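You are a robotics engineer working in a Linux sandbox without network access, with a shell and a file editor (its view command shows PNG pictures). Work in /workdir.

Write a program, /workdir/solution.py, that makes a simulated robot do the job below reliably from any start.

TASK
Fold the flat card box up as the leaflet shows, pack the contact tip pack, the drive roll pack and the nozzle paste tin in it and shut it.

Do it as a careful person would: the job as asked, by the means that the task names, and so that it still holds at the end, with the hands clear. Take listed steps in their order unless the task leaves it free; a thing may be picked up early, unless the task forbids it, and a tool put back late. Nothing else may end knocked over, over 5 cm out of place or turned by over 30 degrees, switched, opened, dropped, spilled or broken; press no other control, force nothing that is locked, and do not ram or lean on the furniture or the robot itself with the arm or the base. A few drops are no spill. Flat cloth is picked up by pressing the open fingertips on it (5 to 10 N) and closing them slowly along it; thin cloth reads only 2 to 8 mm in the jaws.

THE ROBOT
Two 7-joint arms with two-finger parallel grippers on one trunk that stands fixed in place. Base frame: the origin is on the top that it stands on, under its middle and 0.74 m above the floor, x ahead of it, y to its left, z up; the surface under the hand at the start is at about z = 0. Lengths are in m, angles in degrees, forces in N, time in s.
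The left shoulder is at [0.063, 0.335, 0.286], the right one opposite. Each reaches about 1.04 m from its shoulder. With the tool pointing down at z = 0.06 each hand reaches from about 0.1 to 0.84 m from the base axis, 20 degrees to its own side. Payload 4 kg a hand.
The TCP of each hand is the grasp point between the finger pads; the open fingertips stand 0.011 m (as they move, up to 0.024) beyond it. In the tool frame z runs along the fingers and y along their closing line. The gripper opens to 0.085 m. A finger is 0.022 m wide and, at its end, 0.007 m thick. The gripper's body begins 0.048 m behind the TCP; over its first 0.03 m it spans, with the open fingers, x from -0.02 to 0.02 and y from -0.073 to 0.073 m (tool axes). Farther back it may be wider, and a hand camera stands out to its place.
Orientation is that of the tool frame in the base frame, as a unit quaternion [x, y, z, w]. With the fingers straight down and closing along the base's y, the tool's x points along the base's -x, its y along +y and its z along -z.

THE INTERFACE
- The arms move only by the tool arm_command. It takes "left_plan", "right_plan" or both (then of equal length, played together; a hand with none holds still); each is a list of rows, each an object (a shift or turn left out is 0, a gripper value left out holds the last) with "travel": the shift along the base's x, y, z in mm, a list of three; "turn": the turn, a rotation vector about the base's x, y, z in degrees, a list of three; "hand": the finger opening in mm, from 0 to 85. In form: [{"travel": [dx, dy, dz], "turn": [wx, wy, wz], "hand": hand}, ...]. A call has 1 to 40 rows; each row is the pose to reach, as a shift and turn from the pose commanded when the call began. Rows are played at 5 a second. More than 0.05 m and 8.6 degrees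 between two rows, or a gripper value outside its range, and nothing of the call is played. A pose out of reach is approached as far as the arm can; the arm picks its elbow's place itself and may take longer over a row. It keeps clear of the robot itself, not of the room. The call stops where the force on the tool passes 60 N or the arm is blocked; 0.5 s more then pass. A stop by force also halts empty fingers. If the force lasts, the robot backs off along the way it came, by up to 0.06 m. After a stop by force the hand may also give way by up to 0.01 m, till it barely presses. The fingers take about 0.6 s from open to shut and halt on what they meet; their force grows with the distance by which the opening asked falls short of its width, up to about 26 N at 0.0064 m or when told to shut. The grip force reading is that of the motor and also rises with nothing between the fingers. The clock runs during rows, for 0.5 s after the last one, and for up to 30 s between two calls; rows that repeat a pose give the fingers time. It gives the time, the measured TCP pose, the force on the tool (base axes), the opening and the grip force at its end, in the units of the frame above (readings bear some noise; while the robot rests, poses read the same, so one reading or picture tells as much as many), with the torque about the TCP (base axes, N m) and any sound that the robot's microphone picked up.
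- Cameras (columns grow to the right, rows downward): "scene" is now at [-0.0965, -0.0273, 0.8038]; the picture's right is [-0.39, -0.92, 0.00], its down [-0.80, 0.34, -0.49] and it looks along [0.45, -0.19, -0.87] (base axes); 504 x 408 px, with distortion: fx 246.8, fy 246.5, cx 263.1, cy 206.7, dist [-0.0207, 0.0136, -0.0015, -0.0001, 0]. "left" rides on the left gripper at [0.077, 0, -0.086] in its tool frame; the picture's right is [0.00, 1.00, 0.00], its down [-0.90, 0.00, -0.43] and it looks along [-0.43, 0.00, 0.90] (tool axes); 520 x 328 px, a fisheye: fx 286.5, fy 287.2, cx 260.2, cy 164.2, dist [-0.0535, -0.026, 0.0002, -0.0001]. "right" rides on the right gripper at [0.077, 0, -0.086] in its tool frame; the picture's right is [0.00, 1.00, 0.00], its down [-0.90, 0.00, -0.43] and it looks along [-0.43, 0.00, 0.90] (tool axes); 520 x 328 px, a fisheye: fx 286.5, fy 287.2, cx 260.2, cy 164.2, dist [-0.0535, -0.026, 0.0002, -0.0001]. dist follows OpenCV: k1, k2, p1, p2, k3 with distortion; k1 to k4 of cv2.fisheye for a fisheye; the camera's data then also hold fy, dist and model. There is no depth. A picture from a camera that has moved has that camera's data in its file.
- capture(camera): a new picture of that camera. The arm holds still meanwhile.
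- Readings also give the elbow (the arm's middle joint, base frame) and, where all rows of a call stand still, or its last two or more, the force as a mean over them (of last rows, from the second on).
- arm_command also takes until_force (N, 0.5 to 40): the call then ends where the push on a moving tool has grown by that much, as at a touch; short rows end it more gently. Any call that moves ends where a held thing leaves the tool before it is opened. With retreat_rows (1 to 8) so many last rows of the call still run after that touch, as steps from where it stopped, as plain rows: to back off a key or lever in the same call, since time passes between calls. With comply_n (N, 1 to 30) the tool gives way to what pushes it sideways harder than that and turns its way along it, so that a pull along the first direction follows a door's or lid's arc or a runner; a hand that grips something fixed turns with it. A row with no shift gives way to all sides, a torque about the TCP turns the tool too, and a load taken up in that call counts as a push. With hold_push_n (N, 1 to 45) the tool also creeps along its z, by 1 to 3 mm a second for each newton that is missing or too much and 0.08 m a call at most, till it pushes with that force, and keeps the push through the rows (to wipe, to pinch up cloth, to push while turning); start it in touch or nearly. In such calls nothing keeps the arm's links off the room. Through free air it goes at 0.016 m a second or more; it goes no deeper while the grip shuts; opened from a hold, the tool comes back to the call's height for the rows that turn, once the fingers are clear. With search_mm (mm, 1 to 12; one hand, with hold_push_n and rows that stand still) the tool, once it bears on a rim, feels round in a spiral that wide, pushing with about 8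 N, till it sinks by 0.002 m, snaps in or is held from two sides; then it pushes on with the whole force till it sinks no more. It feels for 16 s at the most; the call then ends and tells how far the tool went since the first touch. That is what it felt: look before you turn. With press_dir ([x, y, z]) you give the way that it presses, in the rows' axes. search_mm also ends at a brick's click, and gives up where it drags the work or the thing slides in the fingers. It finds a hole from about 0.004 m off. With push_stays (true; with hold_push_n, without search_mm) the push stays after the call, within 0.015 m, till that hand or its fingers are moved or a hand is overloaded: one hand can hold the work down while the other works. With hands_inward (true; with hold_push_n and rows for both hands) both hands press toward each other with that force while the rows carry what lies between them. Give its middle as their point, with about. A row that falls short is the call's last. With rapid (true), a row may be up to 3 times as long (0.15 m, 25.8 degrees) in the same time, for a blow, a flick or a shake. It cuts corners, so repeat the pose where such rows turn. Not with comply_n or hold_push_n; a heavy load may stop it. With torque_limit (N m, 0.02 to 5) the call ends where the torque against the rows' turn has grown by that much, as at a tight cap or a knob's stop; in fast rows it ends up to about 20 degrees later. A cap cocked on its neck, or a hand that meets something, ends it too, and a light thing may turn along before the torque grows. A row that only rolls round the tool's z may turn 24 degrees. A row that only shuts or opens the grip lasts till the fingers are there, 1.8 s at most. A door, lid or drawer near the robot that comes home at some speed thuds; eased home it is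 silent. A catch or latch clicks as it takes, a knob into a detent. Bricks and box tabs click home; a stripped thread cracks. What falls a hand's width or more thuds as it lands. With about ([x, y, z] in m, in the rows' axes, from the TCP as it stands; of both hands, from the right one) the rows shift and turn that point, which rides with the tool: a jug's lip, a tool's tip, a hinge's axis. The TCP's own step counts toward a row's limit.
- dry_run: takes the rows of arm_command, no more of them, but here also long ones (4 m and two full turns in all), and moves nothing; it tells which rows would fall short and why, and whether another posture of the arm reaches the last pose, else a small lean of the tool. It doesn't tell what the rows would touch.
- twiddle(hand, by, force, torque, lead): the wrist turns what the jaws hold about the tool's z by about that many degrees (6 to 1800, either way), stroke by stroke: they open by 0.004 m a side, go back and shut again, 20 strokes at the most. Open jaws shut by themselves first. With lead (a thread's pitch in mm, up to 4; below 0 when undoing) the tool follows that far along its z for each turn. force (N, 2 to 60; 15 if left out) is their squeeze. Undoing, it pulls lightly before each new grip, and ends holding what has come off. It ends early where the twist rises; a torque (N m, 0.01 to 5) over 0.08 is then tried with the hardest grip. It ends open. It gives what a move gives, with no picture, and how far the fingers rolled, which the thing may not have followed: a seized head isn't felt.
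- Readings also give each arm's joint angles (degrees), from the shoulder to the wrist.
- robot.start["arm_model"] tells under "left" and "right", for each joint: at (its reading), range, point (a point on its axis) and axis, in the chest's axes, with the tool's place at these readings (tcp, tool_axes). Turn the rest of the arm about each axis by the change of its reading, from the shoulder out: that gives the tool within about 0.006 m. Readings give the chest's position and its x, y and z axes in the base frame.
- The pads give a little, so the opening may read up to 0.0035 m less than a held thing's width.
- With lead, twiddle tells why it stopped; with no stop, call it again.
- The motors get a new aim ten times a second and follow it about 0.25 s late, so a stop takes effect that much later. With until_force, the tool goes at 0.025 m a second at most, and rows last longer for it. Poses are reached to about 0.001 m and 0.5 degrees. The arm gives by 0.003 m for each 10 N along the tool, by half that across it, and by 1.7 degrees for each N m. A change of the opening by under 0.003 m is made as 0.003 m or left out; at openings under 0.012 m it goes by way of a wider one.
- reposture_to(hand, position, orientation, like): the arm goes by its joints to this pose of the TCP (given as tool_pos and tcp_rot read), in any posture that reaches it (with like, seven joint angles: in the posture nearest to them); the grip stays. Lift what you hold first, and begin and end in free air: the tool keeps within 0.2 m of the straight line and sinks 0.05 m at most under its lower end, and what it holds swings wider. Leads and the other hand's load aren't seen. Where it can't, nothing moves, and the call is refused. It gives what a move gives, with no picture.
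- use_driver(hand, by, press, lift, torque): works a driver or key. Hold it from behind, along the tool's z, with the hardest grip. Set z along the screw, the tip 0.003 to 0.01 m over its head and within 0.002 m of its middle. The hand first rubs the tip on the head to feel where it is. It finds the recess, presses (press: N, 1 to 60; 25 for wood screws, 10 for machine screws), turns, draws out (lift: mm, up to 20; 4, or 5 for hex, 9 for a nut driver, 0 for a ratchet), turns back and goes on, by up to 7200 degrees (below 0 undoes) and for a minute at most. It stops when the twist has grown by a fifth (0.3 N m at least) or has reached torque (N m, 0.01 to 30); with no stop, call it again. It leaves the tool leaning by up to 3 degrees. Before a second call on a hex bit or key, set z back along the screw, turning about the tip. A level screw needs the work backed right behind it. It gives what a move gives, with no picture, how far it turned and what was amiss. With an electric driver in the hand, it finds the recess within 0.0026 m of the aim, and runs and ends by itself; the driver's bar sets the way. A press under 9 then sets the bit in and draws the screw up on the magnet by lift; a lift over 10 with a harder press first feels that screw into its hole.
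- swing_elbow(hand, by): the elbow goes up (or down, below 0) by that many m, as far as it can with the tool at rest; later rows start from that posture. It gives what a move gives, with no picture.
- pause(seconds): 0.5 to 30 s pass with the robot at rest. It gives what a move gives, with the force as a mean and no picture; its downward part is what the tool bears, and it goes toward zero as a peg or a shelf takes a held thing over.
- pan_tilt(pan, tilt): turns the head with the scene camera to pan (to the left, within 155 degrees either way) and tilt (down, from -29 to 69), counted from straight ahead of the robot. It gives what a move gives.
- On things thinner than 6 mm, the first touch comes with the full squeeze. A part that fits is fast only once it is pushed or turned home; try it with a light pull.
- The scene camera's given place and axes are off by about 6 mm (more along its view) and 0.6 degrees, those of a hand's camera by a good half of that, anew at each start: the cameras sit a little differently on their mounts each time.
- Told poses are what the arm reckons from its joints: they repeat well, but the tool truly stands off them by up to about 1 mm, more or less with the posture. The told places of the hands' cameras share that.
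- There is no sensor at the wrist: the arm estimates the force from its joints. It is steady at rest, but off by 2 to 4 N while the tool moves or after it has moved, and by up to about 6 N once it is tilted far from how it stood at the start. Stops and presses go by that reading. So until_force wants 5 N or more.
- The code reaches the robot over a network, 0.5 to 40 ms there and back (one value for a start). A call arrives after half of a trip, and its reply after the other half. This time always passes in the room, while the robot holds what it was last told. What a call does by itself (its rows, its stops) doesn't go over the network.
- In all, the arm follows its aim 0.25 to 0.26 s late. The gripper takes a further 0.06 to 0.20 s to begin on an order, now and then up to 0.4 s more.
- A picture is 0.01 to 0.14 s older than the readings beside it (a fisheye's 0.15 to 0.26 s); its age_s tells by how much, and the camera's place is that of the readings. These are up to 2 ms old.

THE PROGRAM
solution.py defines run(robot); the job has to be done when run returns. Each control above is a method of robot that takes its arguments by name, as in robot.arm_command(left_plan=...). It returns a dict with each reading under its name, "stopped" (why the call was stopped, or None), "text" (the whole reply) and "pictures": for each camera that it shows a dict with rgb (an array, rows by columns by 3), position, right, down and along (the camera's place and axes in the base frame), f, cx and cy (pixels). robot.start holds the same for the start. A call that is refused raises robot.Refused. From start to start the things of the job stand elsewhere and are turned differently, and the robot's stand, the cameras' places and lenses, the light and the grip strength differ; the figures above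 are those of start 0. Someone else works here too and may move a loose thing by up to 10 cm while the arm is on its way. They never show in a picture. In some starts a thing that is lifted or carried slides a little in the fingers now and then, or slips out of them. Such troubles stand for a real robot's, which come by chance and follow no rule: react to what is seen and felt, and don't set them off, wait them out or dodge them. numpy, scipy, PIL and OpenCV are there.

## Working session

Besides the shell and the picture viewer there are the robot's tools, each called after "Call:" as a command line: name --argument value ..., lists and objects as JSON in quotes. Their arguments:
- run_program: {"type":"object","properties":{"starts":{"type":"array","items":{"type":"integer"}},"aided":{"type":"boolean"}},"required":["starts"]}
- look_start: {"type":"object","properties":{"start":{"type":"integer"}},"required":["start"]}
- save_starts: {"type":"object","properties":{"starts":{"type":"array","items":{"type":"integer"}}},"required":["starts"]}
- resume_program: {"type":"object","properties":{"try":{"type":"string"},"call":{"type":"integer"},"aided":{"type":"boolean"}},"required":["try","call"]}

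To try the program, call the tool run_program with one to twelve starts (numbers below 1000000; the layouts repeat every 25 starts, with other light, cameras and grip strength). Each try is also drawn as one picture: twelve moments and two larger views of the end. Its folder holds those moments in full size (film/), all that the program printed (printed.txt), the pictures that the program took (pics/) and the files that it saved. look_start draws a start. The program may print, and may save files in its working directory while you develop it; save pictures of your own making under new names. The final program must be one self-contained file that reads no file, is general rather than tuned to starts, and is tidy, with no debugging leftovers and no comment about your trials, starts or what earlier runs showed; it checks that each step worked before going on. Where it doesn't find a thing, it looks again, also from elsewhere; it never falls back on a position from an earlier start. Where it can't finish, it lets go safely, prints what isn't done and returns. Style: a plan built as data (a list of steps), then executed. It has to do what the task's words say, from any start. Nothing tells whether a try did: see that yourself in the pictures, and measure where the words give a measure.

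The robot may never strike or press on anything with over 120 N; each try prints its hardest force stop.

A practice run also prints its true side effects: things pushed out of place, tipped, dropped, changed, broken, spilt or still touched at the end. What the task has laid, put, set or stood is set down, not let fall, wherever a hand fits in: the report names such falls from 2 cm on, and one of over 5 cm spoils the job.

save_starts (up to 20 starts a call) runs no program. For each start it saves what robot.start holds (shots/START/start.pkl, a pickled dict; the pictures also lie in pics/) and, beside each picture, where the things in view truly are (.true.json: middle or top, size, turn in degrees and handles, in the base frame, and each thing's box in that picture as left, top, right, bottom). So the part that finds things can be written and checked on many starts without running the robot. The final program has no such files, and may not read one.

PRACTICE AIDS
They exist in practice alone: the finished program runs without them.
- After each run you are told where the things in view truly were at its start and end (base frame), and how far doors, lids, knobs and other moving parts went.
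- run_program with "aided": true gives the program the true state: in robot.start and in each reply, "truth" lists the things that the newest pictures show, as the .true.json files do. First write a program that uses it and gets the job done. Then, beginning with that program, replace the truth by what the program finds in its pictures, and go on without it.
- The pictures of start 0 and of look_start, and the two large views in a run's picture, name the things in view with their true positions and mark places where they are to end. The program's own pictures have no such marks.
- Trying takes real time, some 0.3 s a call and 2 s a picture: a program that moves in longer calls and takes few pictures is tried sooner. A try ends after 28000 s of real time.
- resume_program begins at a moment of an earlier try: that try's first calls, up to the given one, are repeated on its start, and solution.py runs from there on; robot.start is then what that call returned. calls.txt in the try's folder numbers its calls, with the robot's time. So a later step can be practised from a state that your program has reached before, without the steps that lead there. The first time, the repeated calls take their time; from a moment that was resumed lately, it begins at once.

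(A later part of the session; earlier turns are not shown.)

Call:
run_program --starts '[12,3,5]' --aided true

```text
start 12: the program ran to its end; ended at 152 s after 106 calls; force stops 0; side effects: none; picture: runs/050_start12/film.png
truly, at the start (base frame, m): flat card box middle [0.281, -0.35, 0.002], turned 39.0 degrees; contact tip pack middle [0.43, -0.714, 0.009], turned -146.0 degrees; flat card box inside top [0.28, -0.348, 0.003], turned 39.0 degrees; drive roll pack middle [0.392, -0.583, 0.009], turned -179.0 degrees; nozzle paste tin middle [0.612, -0.626, 0.01], turned -98.0 degrees; leaflet middle [0.491, -0.063, 0.133], turned -47.0 degrees; flat card box inner wall middle [0.383, -0.476, 0.002], turned to -0.0 degrees (shut 90.0, open 0.0); flat card box wall top middle [0.365, -0.453, 0.002], turned to -0.0 degrees (shut 90.0, open 0.0); flat card box front wall middle [0.346, -0.43, 0.002], turned to -0.0 degrees (shut 90.0, open 0.0); flat card box right front ear middle [0.434, -0.358, 0.002], turned to -0.0 degrees (shut 90.0, open 0.0); flat card box left front ear middle [0.258, -0.5, 0.002], turned to -0.0 degrees (shut 90.0, open 0.0); flat card box right side middle [0.369, -0.278, 0.002], turned to -0.0 degrees (shut 90.0, open 0.0); flat card box left side middle [0.193, -0.421, 0.002], turned to -0.0 degrees (shut 90.0, open 0.0); flat card box right back ear middle [0.305, -0.199, 0.002], turned to 0.0 degrees (shut 90.0, open 0.0)
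truly, at the end (base frame, m): flat card box middle [0.281, -0.35, 0.002], turned 39.0 degrees; contact tip pack middle [0.43, -0.714, 0.009], turned -146.0 degrees; flat card box inside top [0.28, -0.348, 0.003], turned 39.0 degrees; drive roll pack middle [0.392, -0.583, 0.009], turned -179.0 degrees; nozzle paste tin middle [0.612, -0.626, 0.01], turned -98.0 degrees; flat card box right lid wing middle [0.232, -0.126, 0.002], turned to 0.0 degrees (shut 90.0, open 0.0); flat card box lid flap middle [0.096, -0.12, 0.002], turned to 0.0 degrees (shut 90.0, open 0.0); leaflet middle [0.491, -0.063, 0.133], turned -47.0 degrees; flat card box right front ear middle [0.434, -0.358, 0.002], turned to -0.0 degrees (shut 90.0, open 0.0); flat card box lid middle [0.155, -0.193, 0.002], turned to 0.0 degrees (shut 90.0, open 0.0); flat card box right back ear middle [0.305, -0.199, 0.002], turned to 0.0 degrees (shut 90.0, open 0.0); flat card box right side middle [0.369, -0.278, 0.002], turned to -0.0 degrees (shut 90.0, open 0.0); flat card box inner wall middle [0.383, -0.476, 0.002], turned to -0.0 degrees (shut 90.0, open 0.0); flat card box back wall middle [0.216, -0.269, 0.002], turned to -0.0 degrees (shut 90.0, open 0.0); flat card box wall top middle [0.365, -0.453, 0.002], turned to -0.0 degrees (shut 90.0, open 0.0); flat card box front wall middle [0.346, -0.43, 0.002], turned to -0.0 degrees (shut 90.0, open 0.0)
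truly, parts that move: flat card box inner wall turns from 90 (shut) to 0 (open) degrees: -0 at the start, -0 to -0 on the way, -0 at the end; flat card box wall top turns from 90 (shut) to 0 (open) degrees: -0 at the start, -0 to -0 on the way, -0 at the end; flat card box front wall turns from 90 (shut) to 0 (open) degrees: -0 at the start, -0 to -0 on the way, -0 at the end; flat card box right front ear turns from 90 (shut) to 0 (open) degrees: -0 at the start, -0 to -0 on the way, -0 at the end; flat card box left front ear turns from 90 (shut) to 0 (open) degrees: -0 at the start, -0 to -0 on the way, -0 at the end; flat card box right side turns from 90 (shut) to 0 (open) degrees: -0 at the start, -0 to -0 on the way, -0 at the end; flat card box left side turns from 90 (shut) to 0 (open) degrees: -0 at the start, -0 to -0 on the way, -0 at the end; flat card box right back ear turns from 90 (shut) to 0 (open) degrees: 0 at the start, 0 to 0 on the way, 0 at the end
  look  
left [257.3 147.4   0. ] 27.6
right [ 686.5 -412.7    0. ] 48.5
left [152.9 127.2   0. ] 58.7
right [ 761.6 -344.2    0. ] 71.2
left [154.   90.8   0. ] 92.3
right [ 714.6 -405.2    0. ] 107.2
left [155.9  82.8   0. ] 125.8
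right [ 739.2 -304.6    0. ] 139.6
left [232.3 122.8   0. ] 152.3

start 3: the program ran to its end; ended at 142 s after 99 calls; force stops 0; side effects: none; picture: runs/050_start3/film.png
truly, at the start (base frame, m): flat card box middle [0.212, -0.255, 0.002], turned 54.0 degrees; contact tip pack middle [0.249, -0.542, 0.009], turned 168.0 degrees; flat card box inside top [0.211, -0.254, 0.003], turned 54.0 degrees; drive roll pack middle [0.441, -0.374, 0.009], turned 118.0 degrees; nozzle paste tin middle [0.384, -0.522, 0.01], turned 131.0 degrees; leaflet middle [0.496, -0.1, 0.133], turned -51.0 degrees; flat card box right side middle [0.278, -0.163, 0.002], turned to -0.0 degrees (shut 90.0, open 0.0); flat card box right back ear middle [0.195, -0.103, 0.002], turned to 0.0 degrees (shut 90.0, open 0.0); flat card box right front ear middle [0.361, -0.223, 0.002], turned to -0.0 degrees (shut 90.0, open 0.0); flat card box right lid wing middle [0.106, -0.052, 0.002], turned to 0.0 degrees (shut 90.0, open 0.0); flat card box inner wall middle [0.344, -0.35, 0.002], turned to -0.0 degrees (shut 90.0, open 0.0); flat card box back wall middle [0.128, -0.194, 0.002], turned to -0.0 degrees (shut 90.0, open 0.0); flat card box front wall middle [0.296, -0.315, 0.002], turned to -0.0 degrees (shut 90.0, open 0.0); flat card box left front ear middle [0.229, -0.406, 0.002], turned to -0.0 degrees (shut 90.0, open 0.0); flat card box wall top middle [0.32, -0.333, 0.002], turned to -0.0 degrees (shut 90.0, open 0.0); flat card box lid middle [0.049, -0.137, 0.002], turned to 0.0 degrees (shut 90.0, open 0.0)
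truly, at the end (base frame, m): flat card box middle [0.212, -0.255, 0.002], turned 54.0 degrees; contact tip pack middle [0.249, -0.542, 0.009], turned 168.0 degrees; flat card box inside top [0.211, -0.254, 0.003], turned 54.0 degrees; drive roll pack middle [0.441, -0.374, 0.009], turned 118.0 degrees; nozzle paste tin middle [0.384, -0.522, 0.01], turned 131.0 degrees; flat card box right lid wing middle [0.106, -0.052, 0.002], turned to 0.0 degrees (shut 90.0, open 0.0); flat card box right back ear middle [0.195, -0.103, 0.002], turned to 0.0 degrees (shut 90.0, open 0.0); flat card box lid flap middle [-0.027, -0.083, 0.002], turned to 0.0 degrees (shut 90.0, open 0.0); flat card box lid middle [0.049, -0.137, 0.002], turned to 0.0 degrees (shut 90.0, open 0.0); leaflet middle [0.496, -0.1, 0.133], turned -51.0 degrees; flat card box right side middle [0.278, -0.163, 0.002], turned to -0.0 degrees (shut 90.0, open 0.0); flat card box back wall middle [0.128, -0.194, 0.002], turned to -0.0 degrees (shut 90.0, open 0.0); flat card box right front ear middle [0.361, -0.223, 0.002], turned to -0.0 degrees (shut 90.0, open 0.0)
truly, parts that move: flat card box right side turns from 90 (shut) to 0 (open) degrees: -0 at the start, -0 to -0 on the way, -0 at the end; flat card box right back ear turns from 90 (shut) to 0 (open) degrees: 0 at the start, 0 to 0 on the way, 0 at the end; flat card box right front ear turns from 90 (shut) to 0 (open) degrees: -0 at the start, -0 to -0 on the way, -0 at the end; flat card box right lid wing turns from 90 (shut) to 0 (open) degrees: 0 at the start, 0 to 0 on the way, 0 at the end; flat card box inner wall turns from 90 (shut) to 0 (open) degrees: -0 at the start, -0 to -0 on the way, -0 at the end; flat card box back wall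 turns from 90 (shut) to 0 (open) degrees: -0 at the start, -0 to -0 on the way, -0 at the end; flat card box front wall turns from 90 (shut) to 0 (open) degrees: -0 at the start, -0 to -0 on the way, -0 at the end; flat card box left front ear turns from 90 (shut) to 0 (open) degrees: -0 at the start, -0 to -0 on the way, -0 at the end
  look  
left [223.4 103.8   0. ] 13.7
right [ 681.2 -447.1    0. ] 34.2
left [229.9 128.7   0. ] 46.4
right [ 471.6 -616.3    0. ] 57.9
left [229.6 125.    0. ] 72.1
right [ 586.1 -511.5    0. ] 84.5
left [180.5  84.4   0. ] 105.2
right [ 789.8 -313.1    0. ] 121.2
left [184.8 191.7   0. ] 141.6

start 5: the program crashed; ended at 8 s after 3 calls; force stops 0; side effects: none; picture: runs/050_start5/film.png
truly, at the start (base frame, m): flat card box middle [0.274, -0.418, 0.002], turned 53.0 degrees; contact tip pack middle [0.557, -0.499, 0.009], turned -125.0 degrees; flat card box inside top [0.273, -0.417, 0.003], turned 53.0 degrees; drive roll pack middle [0.468, -0.67, 0.009], turned 155.0 degrees; nozzle paste tin middle [0.389, -0.617, 0.01], turned 118.0 degrees; leaflet middle [0.468, -0.148, 0.133], turned -54.0 degrees; flat card box inner wall middle [0.404, -0.516, 0.002], turned to -0.0 degrees (shut 90.0, open 0.0); flat card box wall top middle [0.38, -0.498, 0.002], turned to -0.0 degrees (shut 90.0, open 0.0); flat card box front wall middle [0.357, -0.48, 0.002], turned to -0.0 degrees (shut 90.0, open 0.0); flat card box left front ear middle [0.287, -0.57, 0.002], turned to -0.0 degrees (shut 90.0, open 0.0); flat card box right front ear middle [0.424, -0.39, 0.002], turned to -0.0 degrees (shut 90.0, open 0.0); flat card box left side middle [0.206, -0.508, 0.002], turned to -0.0 degrees (shut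 90.0, open 0.0); flat card box right side middle [0.343, -0.328, 0.002], turned to -0.0 degrees (shut 90.0, open 0.0); flat card box back wall middle [0.192, -0.355, 0.002], turned to -0.0 degrees (shut 90.0, open 0.0); flat card box left back ear middle [0.124, -0.445, 0.002], turned to 0.0 degrees (shut 90.0, open 0.0)
truly, at the end (base frame, m): flat card box middle [0.274, -0.418, 0.002], turned 53.0 degrees; contact tip pack middle [0.557, -0.499, 0.009], turned -125.0 degrees; flat card box inside top [0.273, -0.417, 0.003], turned 53.0 degrees; drive roll pack middle [0.468, -0.67, 0.009], turned 155.0 degrees; nozzle paste tin middle [0.389, -0.617, 0.01], turned 118.0 degrees; flat card box inner wall middle [0.404, -0.516, 0.002], turned to -0.0 degrees (shut 90.0, open 0.0); flat card box wall top middle [0.38, -0.498, 0.002], turned to -0.0 degrees (shut 90.0, open 0.0); flat card box front wall middle [0.357, -0.48, 0.002], turned to -0.0 degrees (shut 90.0, open 0.0); flat card box left front ear middle [0.287, -0.57, 0.002], turned to -0.0 degrees (shut 90.0, open 0.0); flat card box right front ear middle [0.424, -0.39, 0.002], turned to -0.0 degrees (shut 90.0, open 0.0); flat card box left side middle [0.206, -0.508, 0.002], turned to -0.0 degrees (shut 90.0, open 0.0); leaflet middle [0.468, -0.148, 0.133], turned -54.0 degrees; flat card box right side middle [0.343, -0.328, 0.002], turned to -0.0 degrees (shut 90.0, open 0.0); flat card box back wall middle [0.192, -0.355, 0.002], turned to -0.0 degrees (shut 90.0, open 0.0); flat card box left back ear middle [0.124, -0.445, 0.002], turned to 0.0 degrees (shut 90.0, open 0.0)
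truly, parts that move: flat card box inner wall turns from 90 (shut) to 0 (open) degrees: -0 at the start, -0 to -0 on the way, -0 at the end; flat card box wall top turns from 90 (shut) to 0 (open) degrees: -0 at the start, -0 to -0 on the way, -0 at the end; flat card box front wall turns from 90 (shut) to 0 (open) degrees: -0 at the start, -0 to -0 on the way, -0 at the end; flat card box left front ear turns from 90 (shut) to 0 (open) degrees: -0 at the start, -0 to -0 on the way, -0 at the end; flat card box right front ear turns from 90 (shut) to 0 (open) degrees: -0 at the start, -0 to -0 on the way, -0 at the end; flat card box left side turns from 90 (shut) to 0 (open) degrees: -0 at the start, -0 to -0 on the way, -0 at the end; flat card box right side turns from 90 (shut) to 0 (open) degrees: -0 at the start, -0 to -0 on the way, -0 at the end; flat card box back wall turns from 90 (shut) to 0 (open) degrees: -0 at the start, -0 to -0 on the way, -0 at the end
  look  
   ! stops so far: 1
   ! stopped (left hand): the arm was blocked; the commanded pose is now the measured one
Traceback (most recent call last):
  File "solution.py", line 983, in run
    if not w or w[0].merit<.2 or not rig.travel(h,w[0].joints[0],sc): continue
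                                     ~~~~~~~~~~^^^^^^^^^^^^^^^^^^^^^
  File "solution.py", line 647, in travel
    self.take(reply, [hand])
    ~~~~~~~~~^^^^^^^^^^^^^^^
  File "solution.py", line 562, in take
    raise Trouble(f"the arm stopped: {reply['stopped'] or 'out of reach'}")
<run_path>.Trouble: the arm stopped: stopped (left hand): the arm was blocked; the commanded pose is now the measured one
```

```bash
cd /workdir && ls && wc -l src/* dev/*
```

```text
dev
pics
runs
shots
solution.py
src
start0
  106 src/a_geometry.py
  104 src/b_arm.py
  119 src/c_world.py
  200 src/d_plan.py
  122 src/e_rig.py
  190 src/g_ops.py
   93 dev/base.py
   27 dev/cam.py
   39 dev/debug.py
   13 dev/e.py
   18 dev/fitk.py
   13 dev/full.py
    2 dev/g.py
   29 dev/kin.py
   12 dev/kin0.py
   67 dev/lib0.py
    2 dev/mk.sh
   40 dev/mock.py
   36 dev/ops.py
  113 dev/proto.py
    8 dev/sheet.py
 1353 total
```

```bash
cd /workdir && cat src/a_*.py src/b_*.py src/c_*.py
```

```text
"""Fold a flat mailer box, pack three spares in it and shut it.

Lengths are in mm and angles in degrees. A pose is a 4x4 matrix; that of a hand has its origin
at the tip of the shut fingers. The box frame lies under the middle of the box's floor, with y
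toward the lid.
"""
import re
from dataclasses import dataclass, field, replace
from itertools import product

import cv2
import numpy as np
from scipy import ndimage
from scipy.optimize import least_squares
from scipy.spatial.transform import Rotation

X, Y, Z = np.eye(3)
HANDS = ("left", "right")
OTHER = {"left": "right", "right": "left"}


class Trouble(Exception):
    """A step did not go as it should."""


# ---------------------------------------------------------------- geometry

def vec(*values):
    return np.array(values, float)


def unit(v):
    return v / np.linalg.norm(v, axis=-1, keepdims=True)


def cos_sin(angle):
    return np.cos(np.radians(angle)), np.sin(np.radians(angle))


def turn(axis, angle):
    return Rotation.from_rotvec(unit(axis) * np.radians(angle)).as_matrix()


def pose(place, axes=np.eye(3)):
    result = np.eye(4)
    result[:3, :3], result[:3, 3] = axes, place
    return result


def flat_pose(x, y, yaw):
    return pose([x, y, 0], turn(Z, yaw))


def yaw_of(frame):
    return np.degrees(np.arctan2(frame[1, 0], frame[0, 0]))


def wrap(angle):
    return (angle + 180) % 360 - 180


def apply(frame, points):
    return points @ frame[:3, :3].T + frame[:3, 3]


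def unapply(frame, points):
    return (points - frame[:3, 3]) @ frame[:3, :3]


def about(point, axis, angle):
    rotation = turn(axis, angle)
    return pose(point - rotation @ point, rotation)


def shifted(frame, shift):
    return pose(shift) @ frame


def upright(camera_side, toward=X, lean=0):
    """Axes of a hand that points down, with its wrist leaning `toward` a level direction."""
    return turn(np.cross(Z, toward), lean) @ np.column_stack([camera_side, np.cross(-Z, camera_side), -Z])


def between(first, last, share):
    spin = Rotation.from_matrix(last[:3, :3] @ first[:3, :3].T).as_rotvec()
    return pose(first[:3, 3] + share * (last[:3, 3] - first[:3, 3]),
                Rotation.from_rotvec(share * spin).as_matrix() @ first[:3, :3])


def apart(first, last):
    """Distance and angle between two poses."""
    cosine = (np.trace(last[:3, :3] @ first[:3, :3].T) - 1) / 2
    return np.linalg.norm(last[:3, 3] - first[:3, 3]), np.degrees(np.arccos(np.clip(cosine, -1, 1)))


def block_distance(points, frame, half):
    beyond = np.abs(unapply(frame, points)) - half
    return np.linalg.norm(np.maximum(beyond, 0), axis=-1) + np.minimum(beyond.max(-1), 0)


def rod_distance(points, start, end, radius):
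    along = end - start
    share = np.clip((points - start) @ along / (along @ along), 0, 1)
    return np.linalg.norm(points - start - share[..., None] * along, axis=-1) - radius


# ---------------------------------------------------------------- the arms

SHOULDER = {"left": vec(60, 330, 285.8), "right": vec(60, -330, 285.8)}
JOINT_SIGN = {"left": vec(-1, 1, 1, 1, 1, 1, 1), "right": vec(1, 1, -1, 1, -1, 1, -1)}
JOINT_LOW = vec(-175, -126, -175, 2, -175, -117, -175)
JOINT_HIGH = vec(175, 126, 175, 145, 175, 117, 175)
UPPER_ARM, FOREARM, WRIST_TO_TIP, TCP_TO_TIP = 420.8, 314.3, 333.5, 24.0
SWIVELS = vec(0, -15, 15, -30, 30, -50, 50)
ARM_RADIUS = 50

# Balls that cover the hand: x, y, distance behind the tip, radius, share of the opening added to y.
HAND_BALLS = np.array(
    [(0, side * y, back, radius, side * share) for side in (-1, 1) for y, back, radius, share in
     ((3.5, 10, 10, .5), (4, 29, 12, .5), (12, 52, 18, .5), (40, 84, 24, .13), (32, 108, 26, .15))]
    + [(0, 0, 85, 24, 0), (0, 0, 135, 41, 0), (-38, 0, 127, 24, 0), (78, 0, 124, 25, 0), (57, -24, 178, 30, 0),
       (57, 24, 178, 30, 0), (0, 0, 185, 47, 0), (0, 0, 235, 48, 0), (0, 0, 285, 50, 0), (0, 0, 333, 54, 0)])
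BALL_RADII = np.r_[HAND_BALLS[:, 3], np.full(9, ARM_RADIUS)]


def tip_retreat(opening):
    """How far the fingertips draw back along the hand as they open."""
    return 57.15 * (0.9947 - np.sqrt(1 - (opening / 114.3 - 0.103) ** 2))


def spin_matrix(angle, i, j):
    result = np.zeros(np.shape(angle) + (3, 3))
    result[..., 3 - i - j, 3 - i - j] = 1
    result[..., i, i] = result[..., j, j] = np.cos(angle)
    result[..., j, i] = np.sin(angle)
    result[..., i, j] = -np.sin(angle)
    return result


def swing(first, second):
    """Rotation about z by one angle and then about y by another, in radians."""
    return spin_matrix(first, 0, 1) @ spin_matrix(second, 2, 0)


def forward(hand, joints):
    """Hand poses and elbows for joint angles."""
    q = np.moveaxis(np.radians(joints * JOINT_SIGN[hand]), -1, 0)
    upper = swing(q[0], q[1])
    fore = upper @ swing(q[2], q[3])
    tool = fore @ swing(q[4], q[5]) @ spin_matrix(q[6], 0, 1) * vec(-1, -1, 1)
    elbow = SHOULDER[hand] + UPPER_ARM * upper[..., 2]
    poses = np.zeros(tool.shape[:-2] + (4, 4))
    poses[..., :3, :3], poses[..., 3, 3] = tool, 1
    poses[..., :3, 3] = elbow + FOREARM * fore[..., 2] + WRIST_TO_TIP * tool[..., 2]
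    return poses, elbow


def inverse(hand, poses, swivels=SWIVELS):
    """Joint angles [..., swivel, wrist flip, 7], elbows [..., swivel, 3] and the reach to spare."""
    reach = poses[..., None, :3, 3] - WRIST_TO_TIP * poses[..., None, :3, 2] - SHOULDER[hand]
    length = np.linalg.norm(reach, axis=-1, keepdims=True)
    line, span = reach / length, np.clip(length, 120, UPPER_ARM + FOREARM - 0.5)
    along = (UPPER_ARM ** 2 - FOREARM ** 2 + span ** 2) / (2 * span)
    up = unit(Z - line * line[..., 2:])
    cosine, sine = cos_sin(swivels[:, None])
    upper = along * line + np.sqrt(UPPER_ARM ** 2 - along ** 2) * (cosine * up + sine * np.cross(line, up))
    ahead = np.where((upper[..., :2] * line[..., :2]).sum(-1) < 0, -1, 1)
    q1 = np.arctan2(ahead * upper[..., 1], ahead * upper[..., 0])
    q2 = ahead * np.arccos(np.clip(upper[..., 2] / UPPER_ARM, -1, 1))
    frame = swing(q1, q2)
    fore = np.einsum("...ji,...j->...i", frame, unit(span * line - upper))
    q3, q4 = np.arctan2(fore[..., 1], fore[..., 0]), np.arccos(np.clip(fore[..., 2], -1, 1))
    rest = np.swapaxes(frame @ swing(q3, q4), -1, -2) @ (poses[..., None, :3, :3] * vec(-1, -1, 1))
    joints = [np.stack([q1, q2, q3, q4, np.arctan2(flip * rest[..., 1, 2], flip * rest[..., 0, 2]),
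                        flip * np.arccos(np.clip(rest[..., 2, 2], -1, 1)),
                        np.arctan2(flip * rest[..., 2, 1], -flip * rest[..., 2, 0])], -1) for flip in (1, -1)]
    return (np.degrees(np.stack(joints, -2)) * JOINT_SIGN[hand], SHOULDER[hand] + upper,
            UPPER_ARM + FOREARM - length[..., 0, 0])


def nearest_posture(hand, target, joints):
    options = inverse(hand, target, np.arange(-120, 121, 2.))[0].reshape(-1, 7)
    return options[np.argmin(((options - joints) ** 2).sum(-1))]


def hand_balls(poses, opening):
    local = np.stack(np.broadcast_arrays(
        HAND_BALLS[:, 0], HAND_BALLS[:, 1] + HAND_BALLS[:, 4] * np.asarray(opening)[..., None], -HAND_BALLS[:, 2]), -1)
    return local @ np.swapaxes(poses[..., :3, :3], -1, -2) + poses[..., None, :3, 3]


def arm_balls(hand, poses, elbow):
    wrist = poses[..., :3, 3] - WRIST_TO_TIP * poses[..., :3, 2]
    return np.stack([elbow + share * (wrist - elbow) for share in (.8, .6, .4, .2, 0)]
                    + [elbow + share * (SHOULDER[hand] - elbow) for share in (.17, .34, .5, .67)], -2)


def body_balls(hand, joints, opening):
    poses, elbow = forward(hand, joints)
    return np.concatenate([hand_balls(poses, opening), arm_balls(hand, poses, elbow)], -2)


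def body_gap(first, second):
    """Clearance between each of some bodies [n, balls, 3] and each of some others [m, balls, 3]."""
    a, b = first.reshape(-1, 3), second.reshape(-1, 3)
    gaps = np.sqrt(np.maximum((a * a).sum(1)[:, None] + (b * b).sum(1) - 2 * a @ b.T, 0))
    gaps = gaps.reshape(first.shape[:2] + second.shape[:2]) - BALL_RADII
    return (gaps.min(3) - BALL_RADII[:, None]).min(1)


# ---------------------------------------------------------------- the box and the room

CARD = 3.0
SIDE_X, EAR_Y, WALL_Y, WALL_HEIGHT, WALL_TOP = 86.5, 73.3, 76.6, 53.0, 7.0
LID_Y, FLAP_Y, WING_X, TUCK = 129.6, 273.0, 82.0, 45.0
INNER_EDGE = -188.0


@dataclass
class Panel:
    parent: str
    hinge: np.ndarray    # a point of the crease, in the flat blank
    out: np.ndarray      # from the crease toward the free edge
    outline: np.ndarray


def blank_panels():
    def panel(parent, hinge, out, outline):
        return Panel(parent, vec(*hinge, CARD / 2), out, np.array([(*point, CARD / 2) for point in outline], float))

    def both_halves(half):
        return half + [(-x, y) for x, y in reversed(half)]

    top, inner, edge = -WALL_Y - WALL_HEIGHT, -WALL_Y - WALL_HEIGHT - WALL_TOP, SIDE_X + WALL_HEIGHT
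    panels = {
        "floor": panel(None, (0, 0), X, both_halves([(SIDE_X, -WALL_Y), (SIDE_X, WALL_Y)])),
        "front": panel("floor", (0, -WALL_Y), -Y, both_halves([(88, top), (88, -WALL_Y)])),
        "top": panel("front", (0, top), -Y, both_halves([(82, inner), (82, top)])),
        "inner": panel("top", (0, inner), -Y, both_halves([(82, INNER_EDGE), (82, inner)])),
        "back": panel("floor", (0, WALL_Y), Y, both_halves([(88, WALL_Y), (88, LID_Y)])),
        "lid": panel("back", (0, LID_Y), Y, both_halves([(WING_X, LID_Y), (WING_X, FLAP_Y)])),
        "flap": panel("lid", (0, FLAP_Y), Y, both_halves([(78, FLAP_Y), (67, FLAP_Y + TUCK)]))}
    for sx in (1, -1):
        panels["side", sx] = panel("floor", (sx * SIDE_X, 0), sx * X, [
            (sx * SIDE_X, -EAR_Y), (sx * edge, -EAR_Y), (sx * edge, EAR_Y), (sx * SIDE_X, EAR_Y)])
        for sy in (1, -1):
            panels["ear", sx, sy] = panel(("side", sx), (sx * SIDE_X, sy * EAR_Y), sy * Y, [
                (sx * x, sy * y) for x, y in ((89.5, EAR_Y), (139, EAR_Y), (139, 114), (131, 132), (89.5, 132))])
        curve = [(WING_X + TUCK * sine, 185 - 52 * cosine) for cosine, sine in zip(*cos_sin(np.arange(0, 91, 15)))]
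        panels["wing", sx] = panel("lid", (sx * WING_X, 200), sx * X, [
            (sx * x, y) for x, y in curve + [(WING_X + TUCK, 245), (WING_X, 268)]])
    return panels


PANELS = blank_panels()


def panel_frames(angles):
    """For each panel, what takes a point of the flat blank to its place in the box frame."""
    frames = {None: np.eye(4)}
    for name, panel in PANELS.items():
        frames[name] = frames[panel.parent] @ about(panel.hinge, np.cross(panel.out, Z), angles.get(name, 0))
    return frames


def panel_blocks(angles):
    frames, blocks = panel_frames(angles), []
    for name, panel in PANELS.items():
        low, high = panel.outline.min(0), panel.outline.max(0)
        blocks.append((frames[name] @ pose((low + high) / 2), (high - low + CARD * Z) / 2))
    return blocks


def card_points(angles, spacing=14):
    """Points along the outlines of all panels, in the box frame."""
    frames, points = panel_frames(angles), []
    for name, panel in PANELS.items():
        for a, b in zip(panel.outline, np.roll(panel.outline, -1, 0)):
            points.append(apply(frames[name], np.linspace(a, b, int(np.linalg.norm(b - a) / spacing) + 1, endpoint=False)))
    return np.vstack(points)


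LEAFLET_FACE = np.array([(-210, -96.5, 0), (210, -96.5, 0), (210, 56, 265), (-210, 56, 265)], float)
LEAFLET_PLANES = np.array([(1, 0, 0, 210), (-1, 0, 0, 210), (0, 0, 1, 266), (0, -1, 0, 96.5), (0, 1, 0, 96.5),
                           (0, -0.867, 0.499, 84), (0, 0.989, 0.151, 97)])
TRUNK_RODS = [(vec(0, 0, -50), vec(0, 0, 40), 56), (vec(-15, 0, 100), vec(-170, 0, 780), 37),
              (vec(-170, 0, 800), vec(-97, 0, 800), 90)] + [(top * vec(1, 1, 0), top, 52) for top in SHOULDER.values()]
TRUNK_PLATE = (pose([-25, 0, 85]), vec(120, 32, 16))


@dataclass
class Scene:
    """What is known of the things on the table."""
    box: np.ndarray = None
    angles: dict = field(default_factory=dict)
    leaflet: np.ndarray = None
    items: dict = field(default_factory=dict)
    table: np.ndarray = None    # edges as rows of outward normal and offset

    def inset(self, points):
        """How far inside the table's edges the points are."""
        return (self.table[:, 2] - points[..., :2] @ self.table[:, :2].T).min(-1)

    def distance(self, points, card=False):
        """From the points to the trunk, the leaflet and the loose items. Flat card slides under the trunk."""
        gaps = [rod_distance(points, *rod) for rod in TRUNK_RODS] + [block_distance(points, *TRUNK_PLATE)]
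        if card:
            gaps = [np.where(points[..., 2] < CARD, 99, np.min(gaps, 0))]
        if self.leaflet is not None:
            gaps.append((unapply(self.leaflet, points) @ LEAFLET_PLANES[:, :3].T - LEAFLET_PLANES[:, 3]).max(-1))
        gaps += [block_distance(points, frame, ITEMS[name].size * vec(.5, .5, 1)) for name, frame in self.items.items()]
        return np.min(gaps, 0)

    def box_distance(self, points):
        local = unapply(self.box, points)
        return np.min([block_distance(local, *block) for block in panel_blocks(self.angles)], 0)


@dataclass
class Item:
    size: np.ndarray
    round: bool = False


ITEMS = {"contact tip pack": Item(vec(62, 42, 18)),
         "drive roll pack": Item(vec(75, 40, 18)),
         "nozzle paste tin": Item(vec(50, 50, 19), True)}
```

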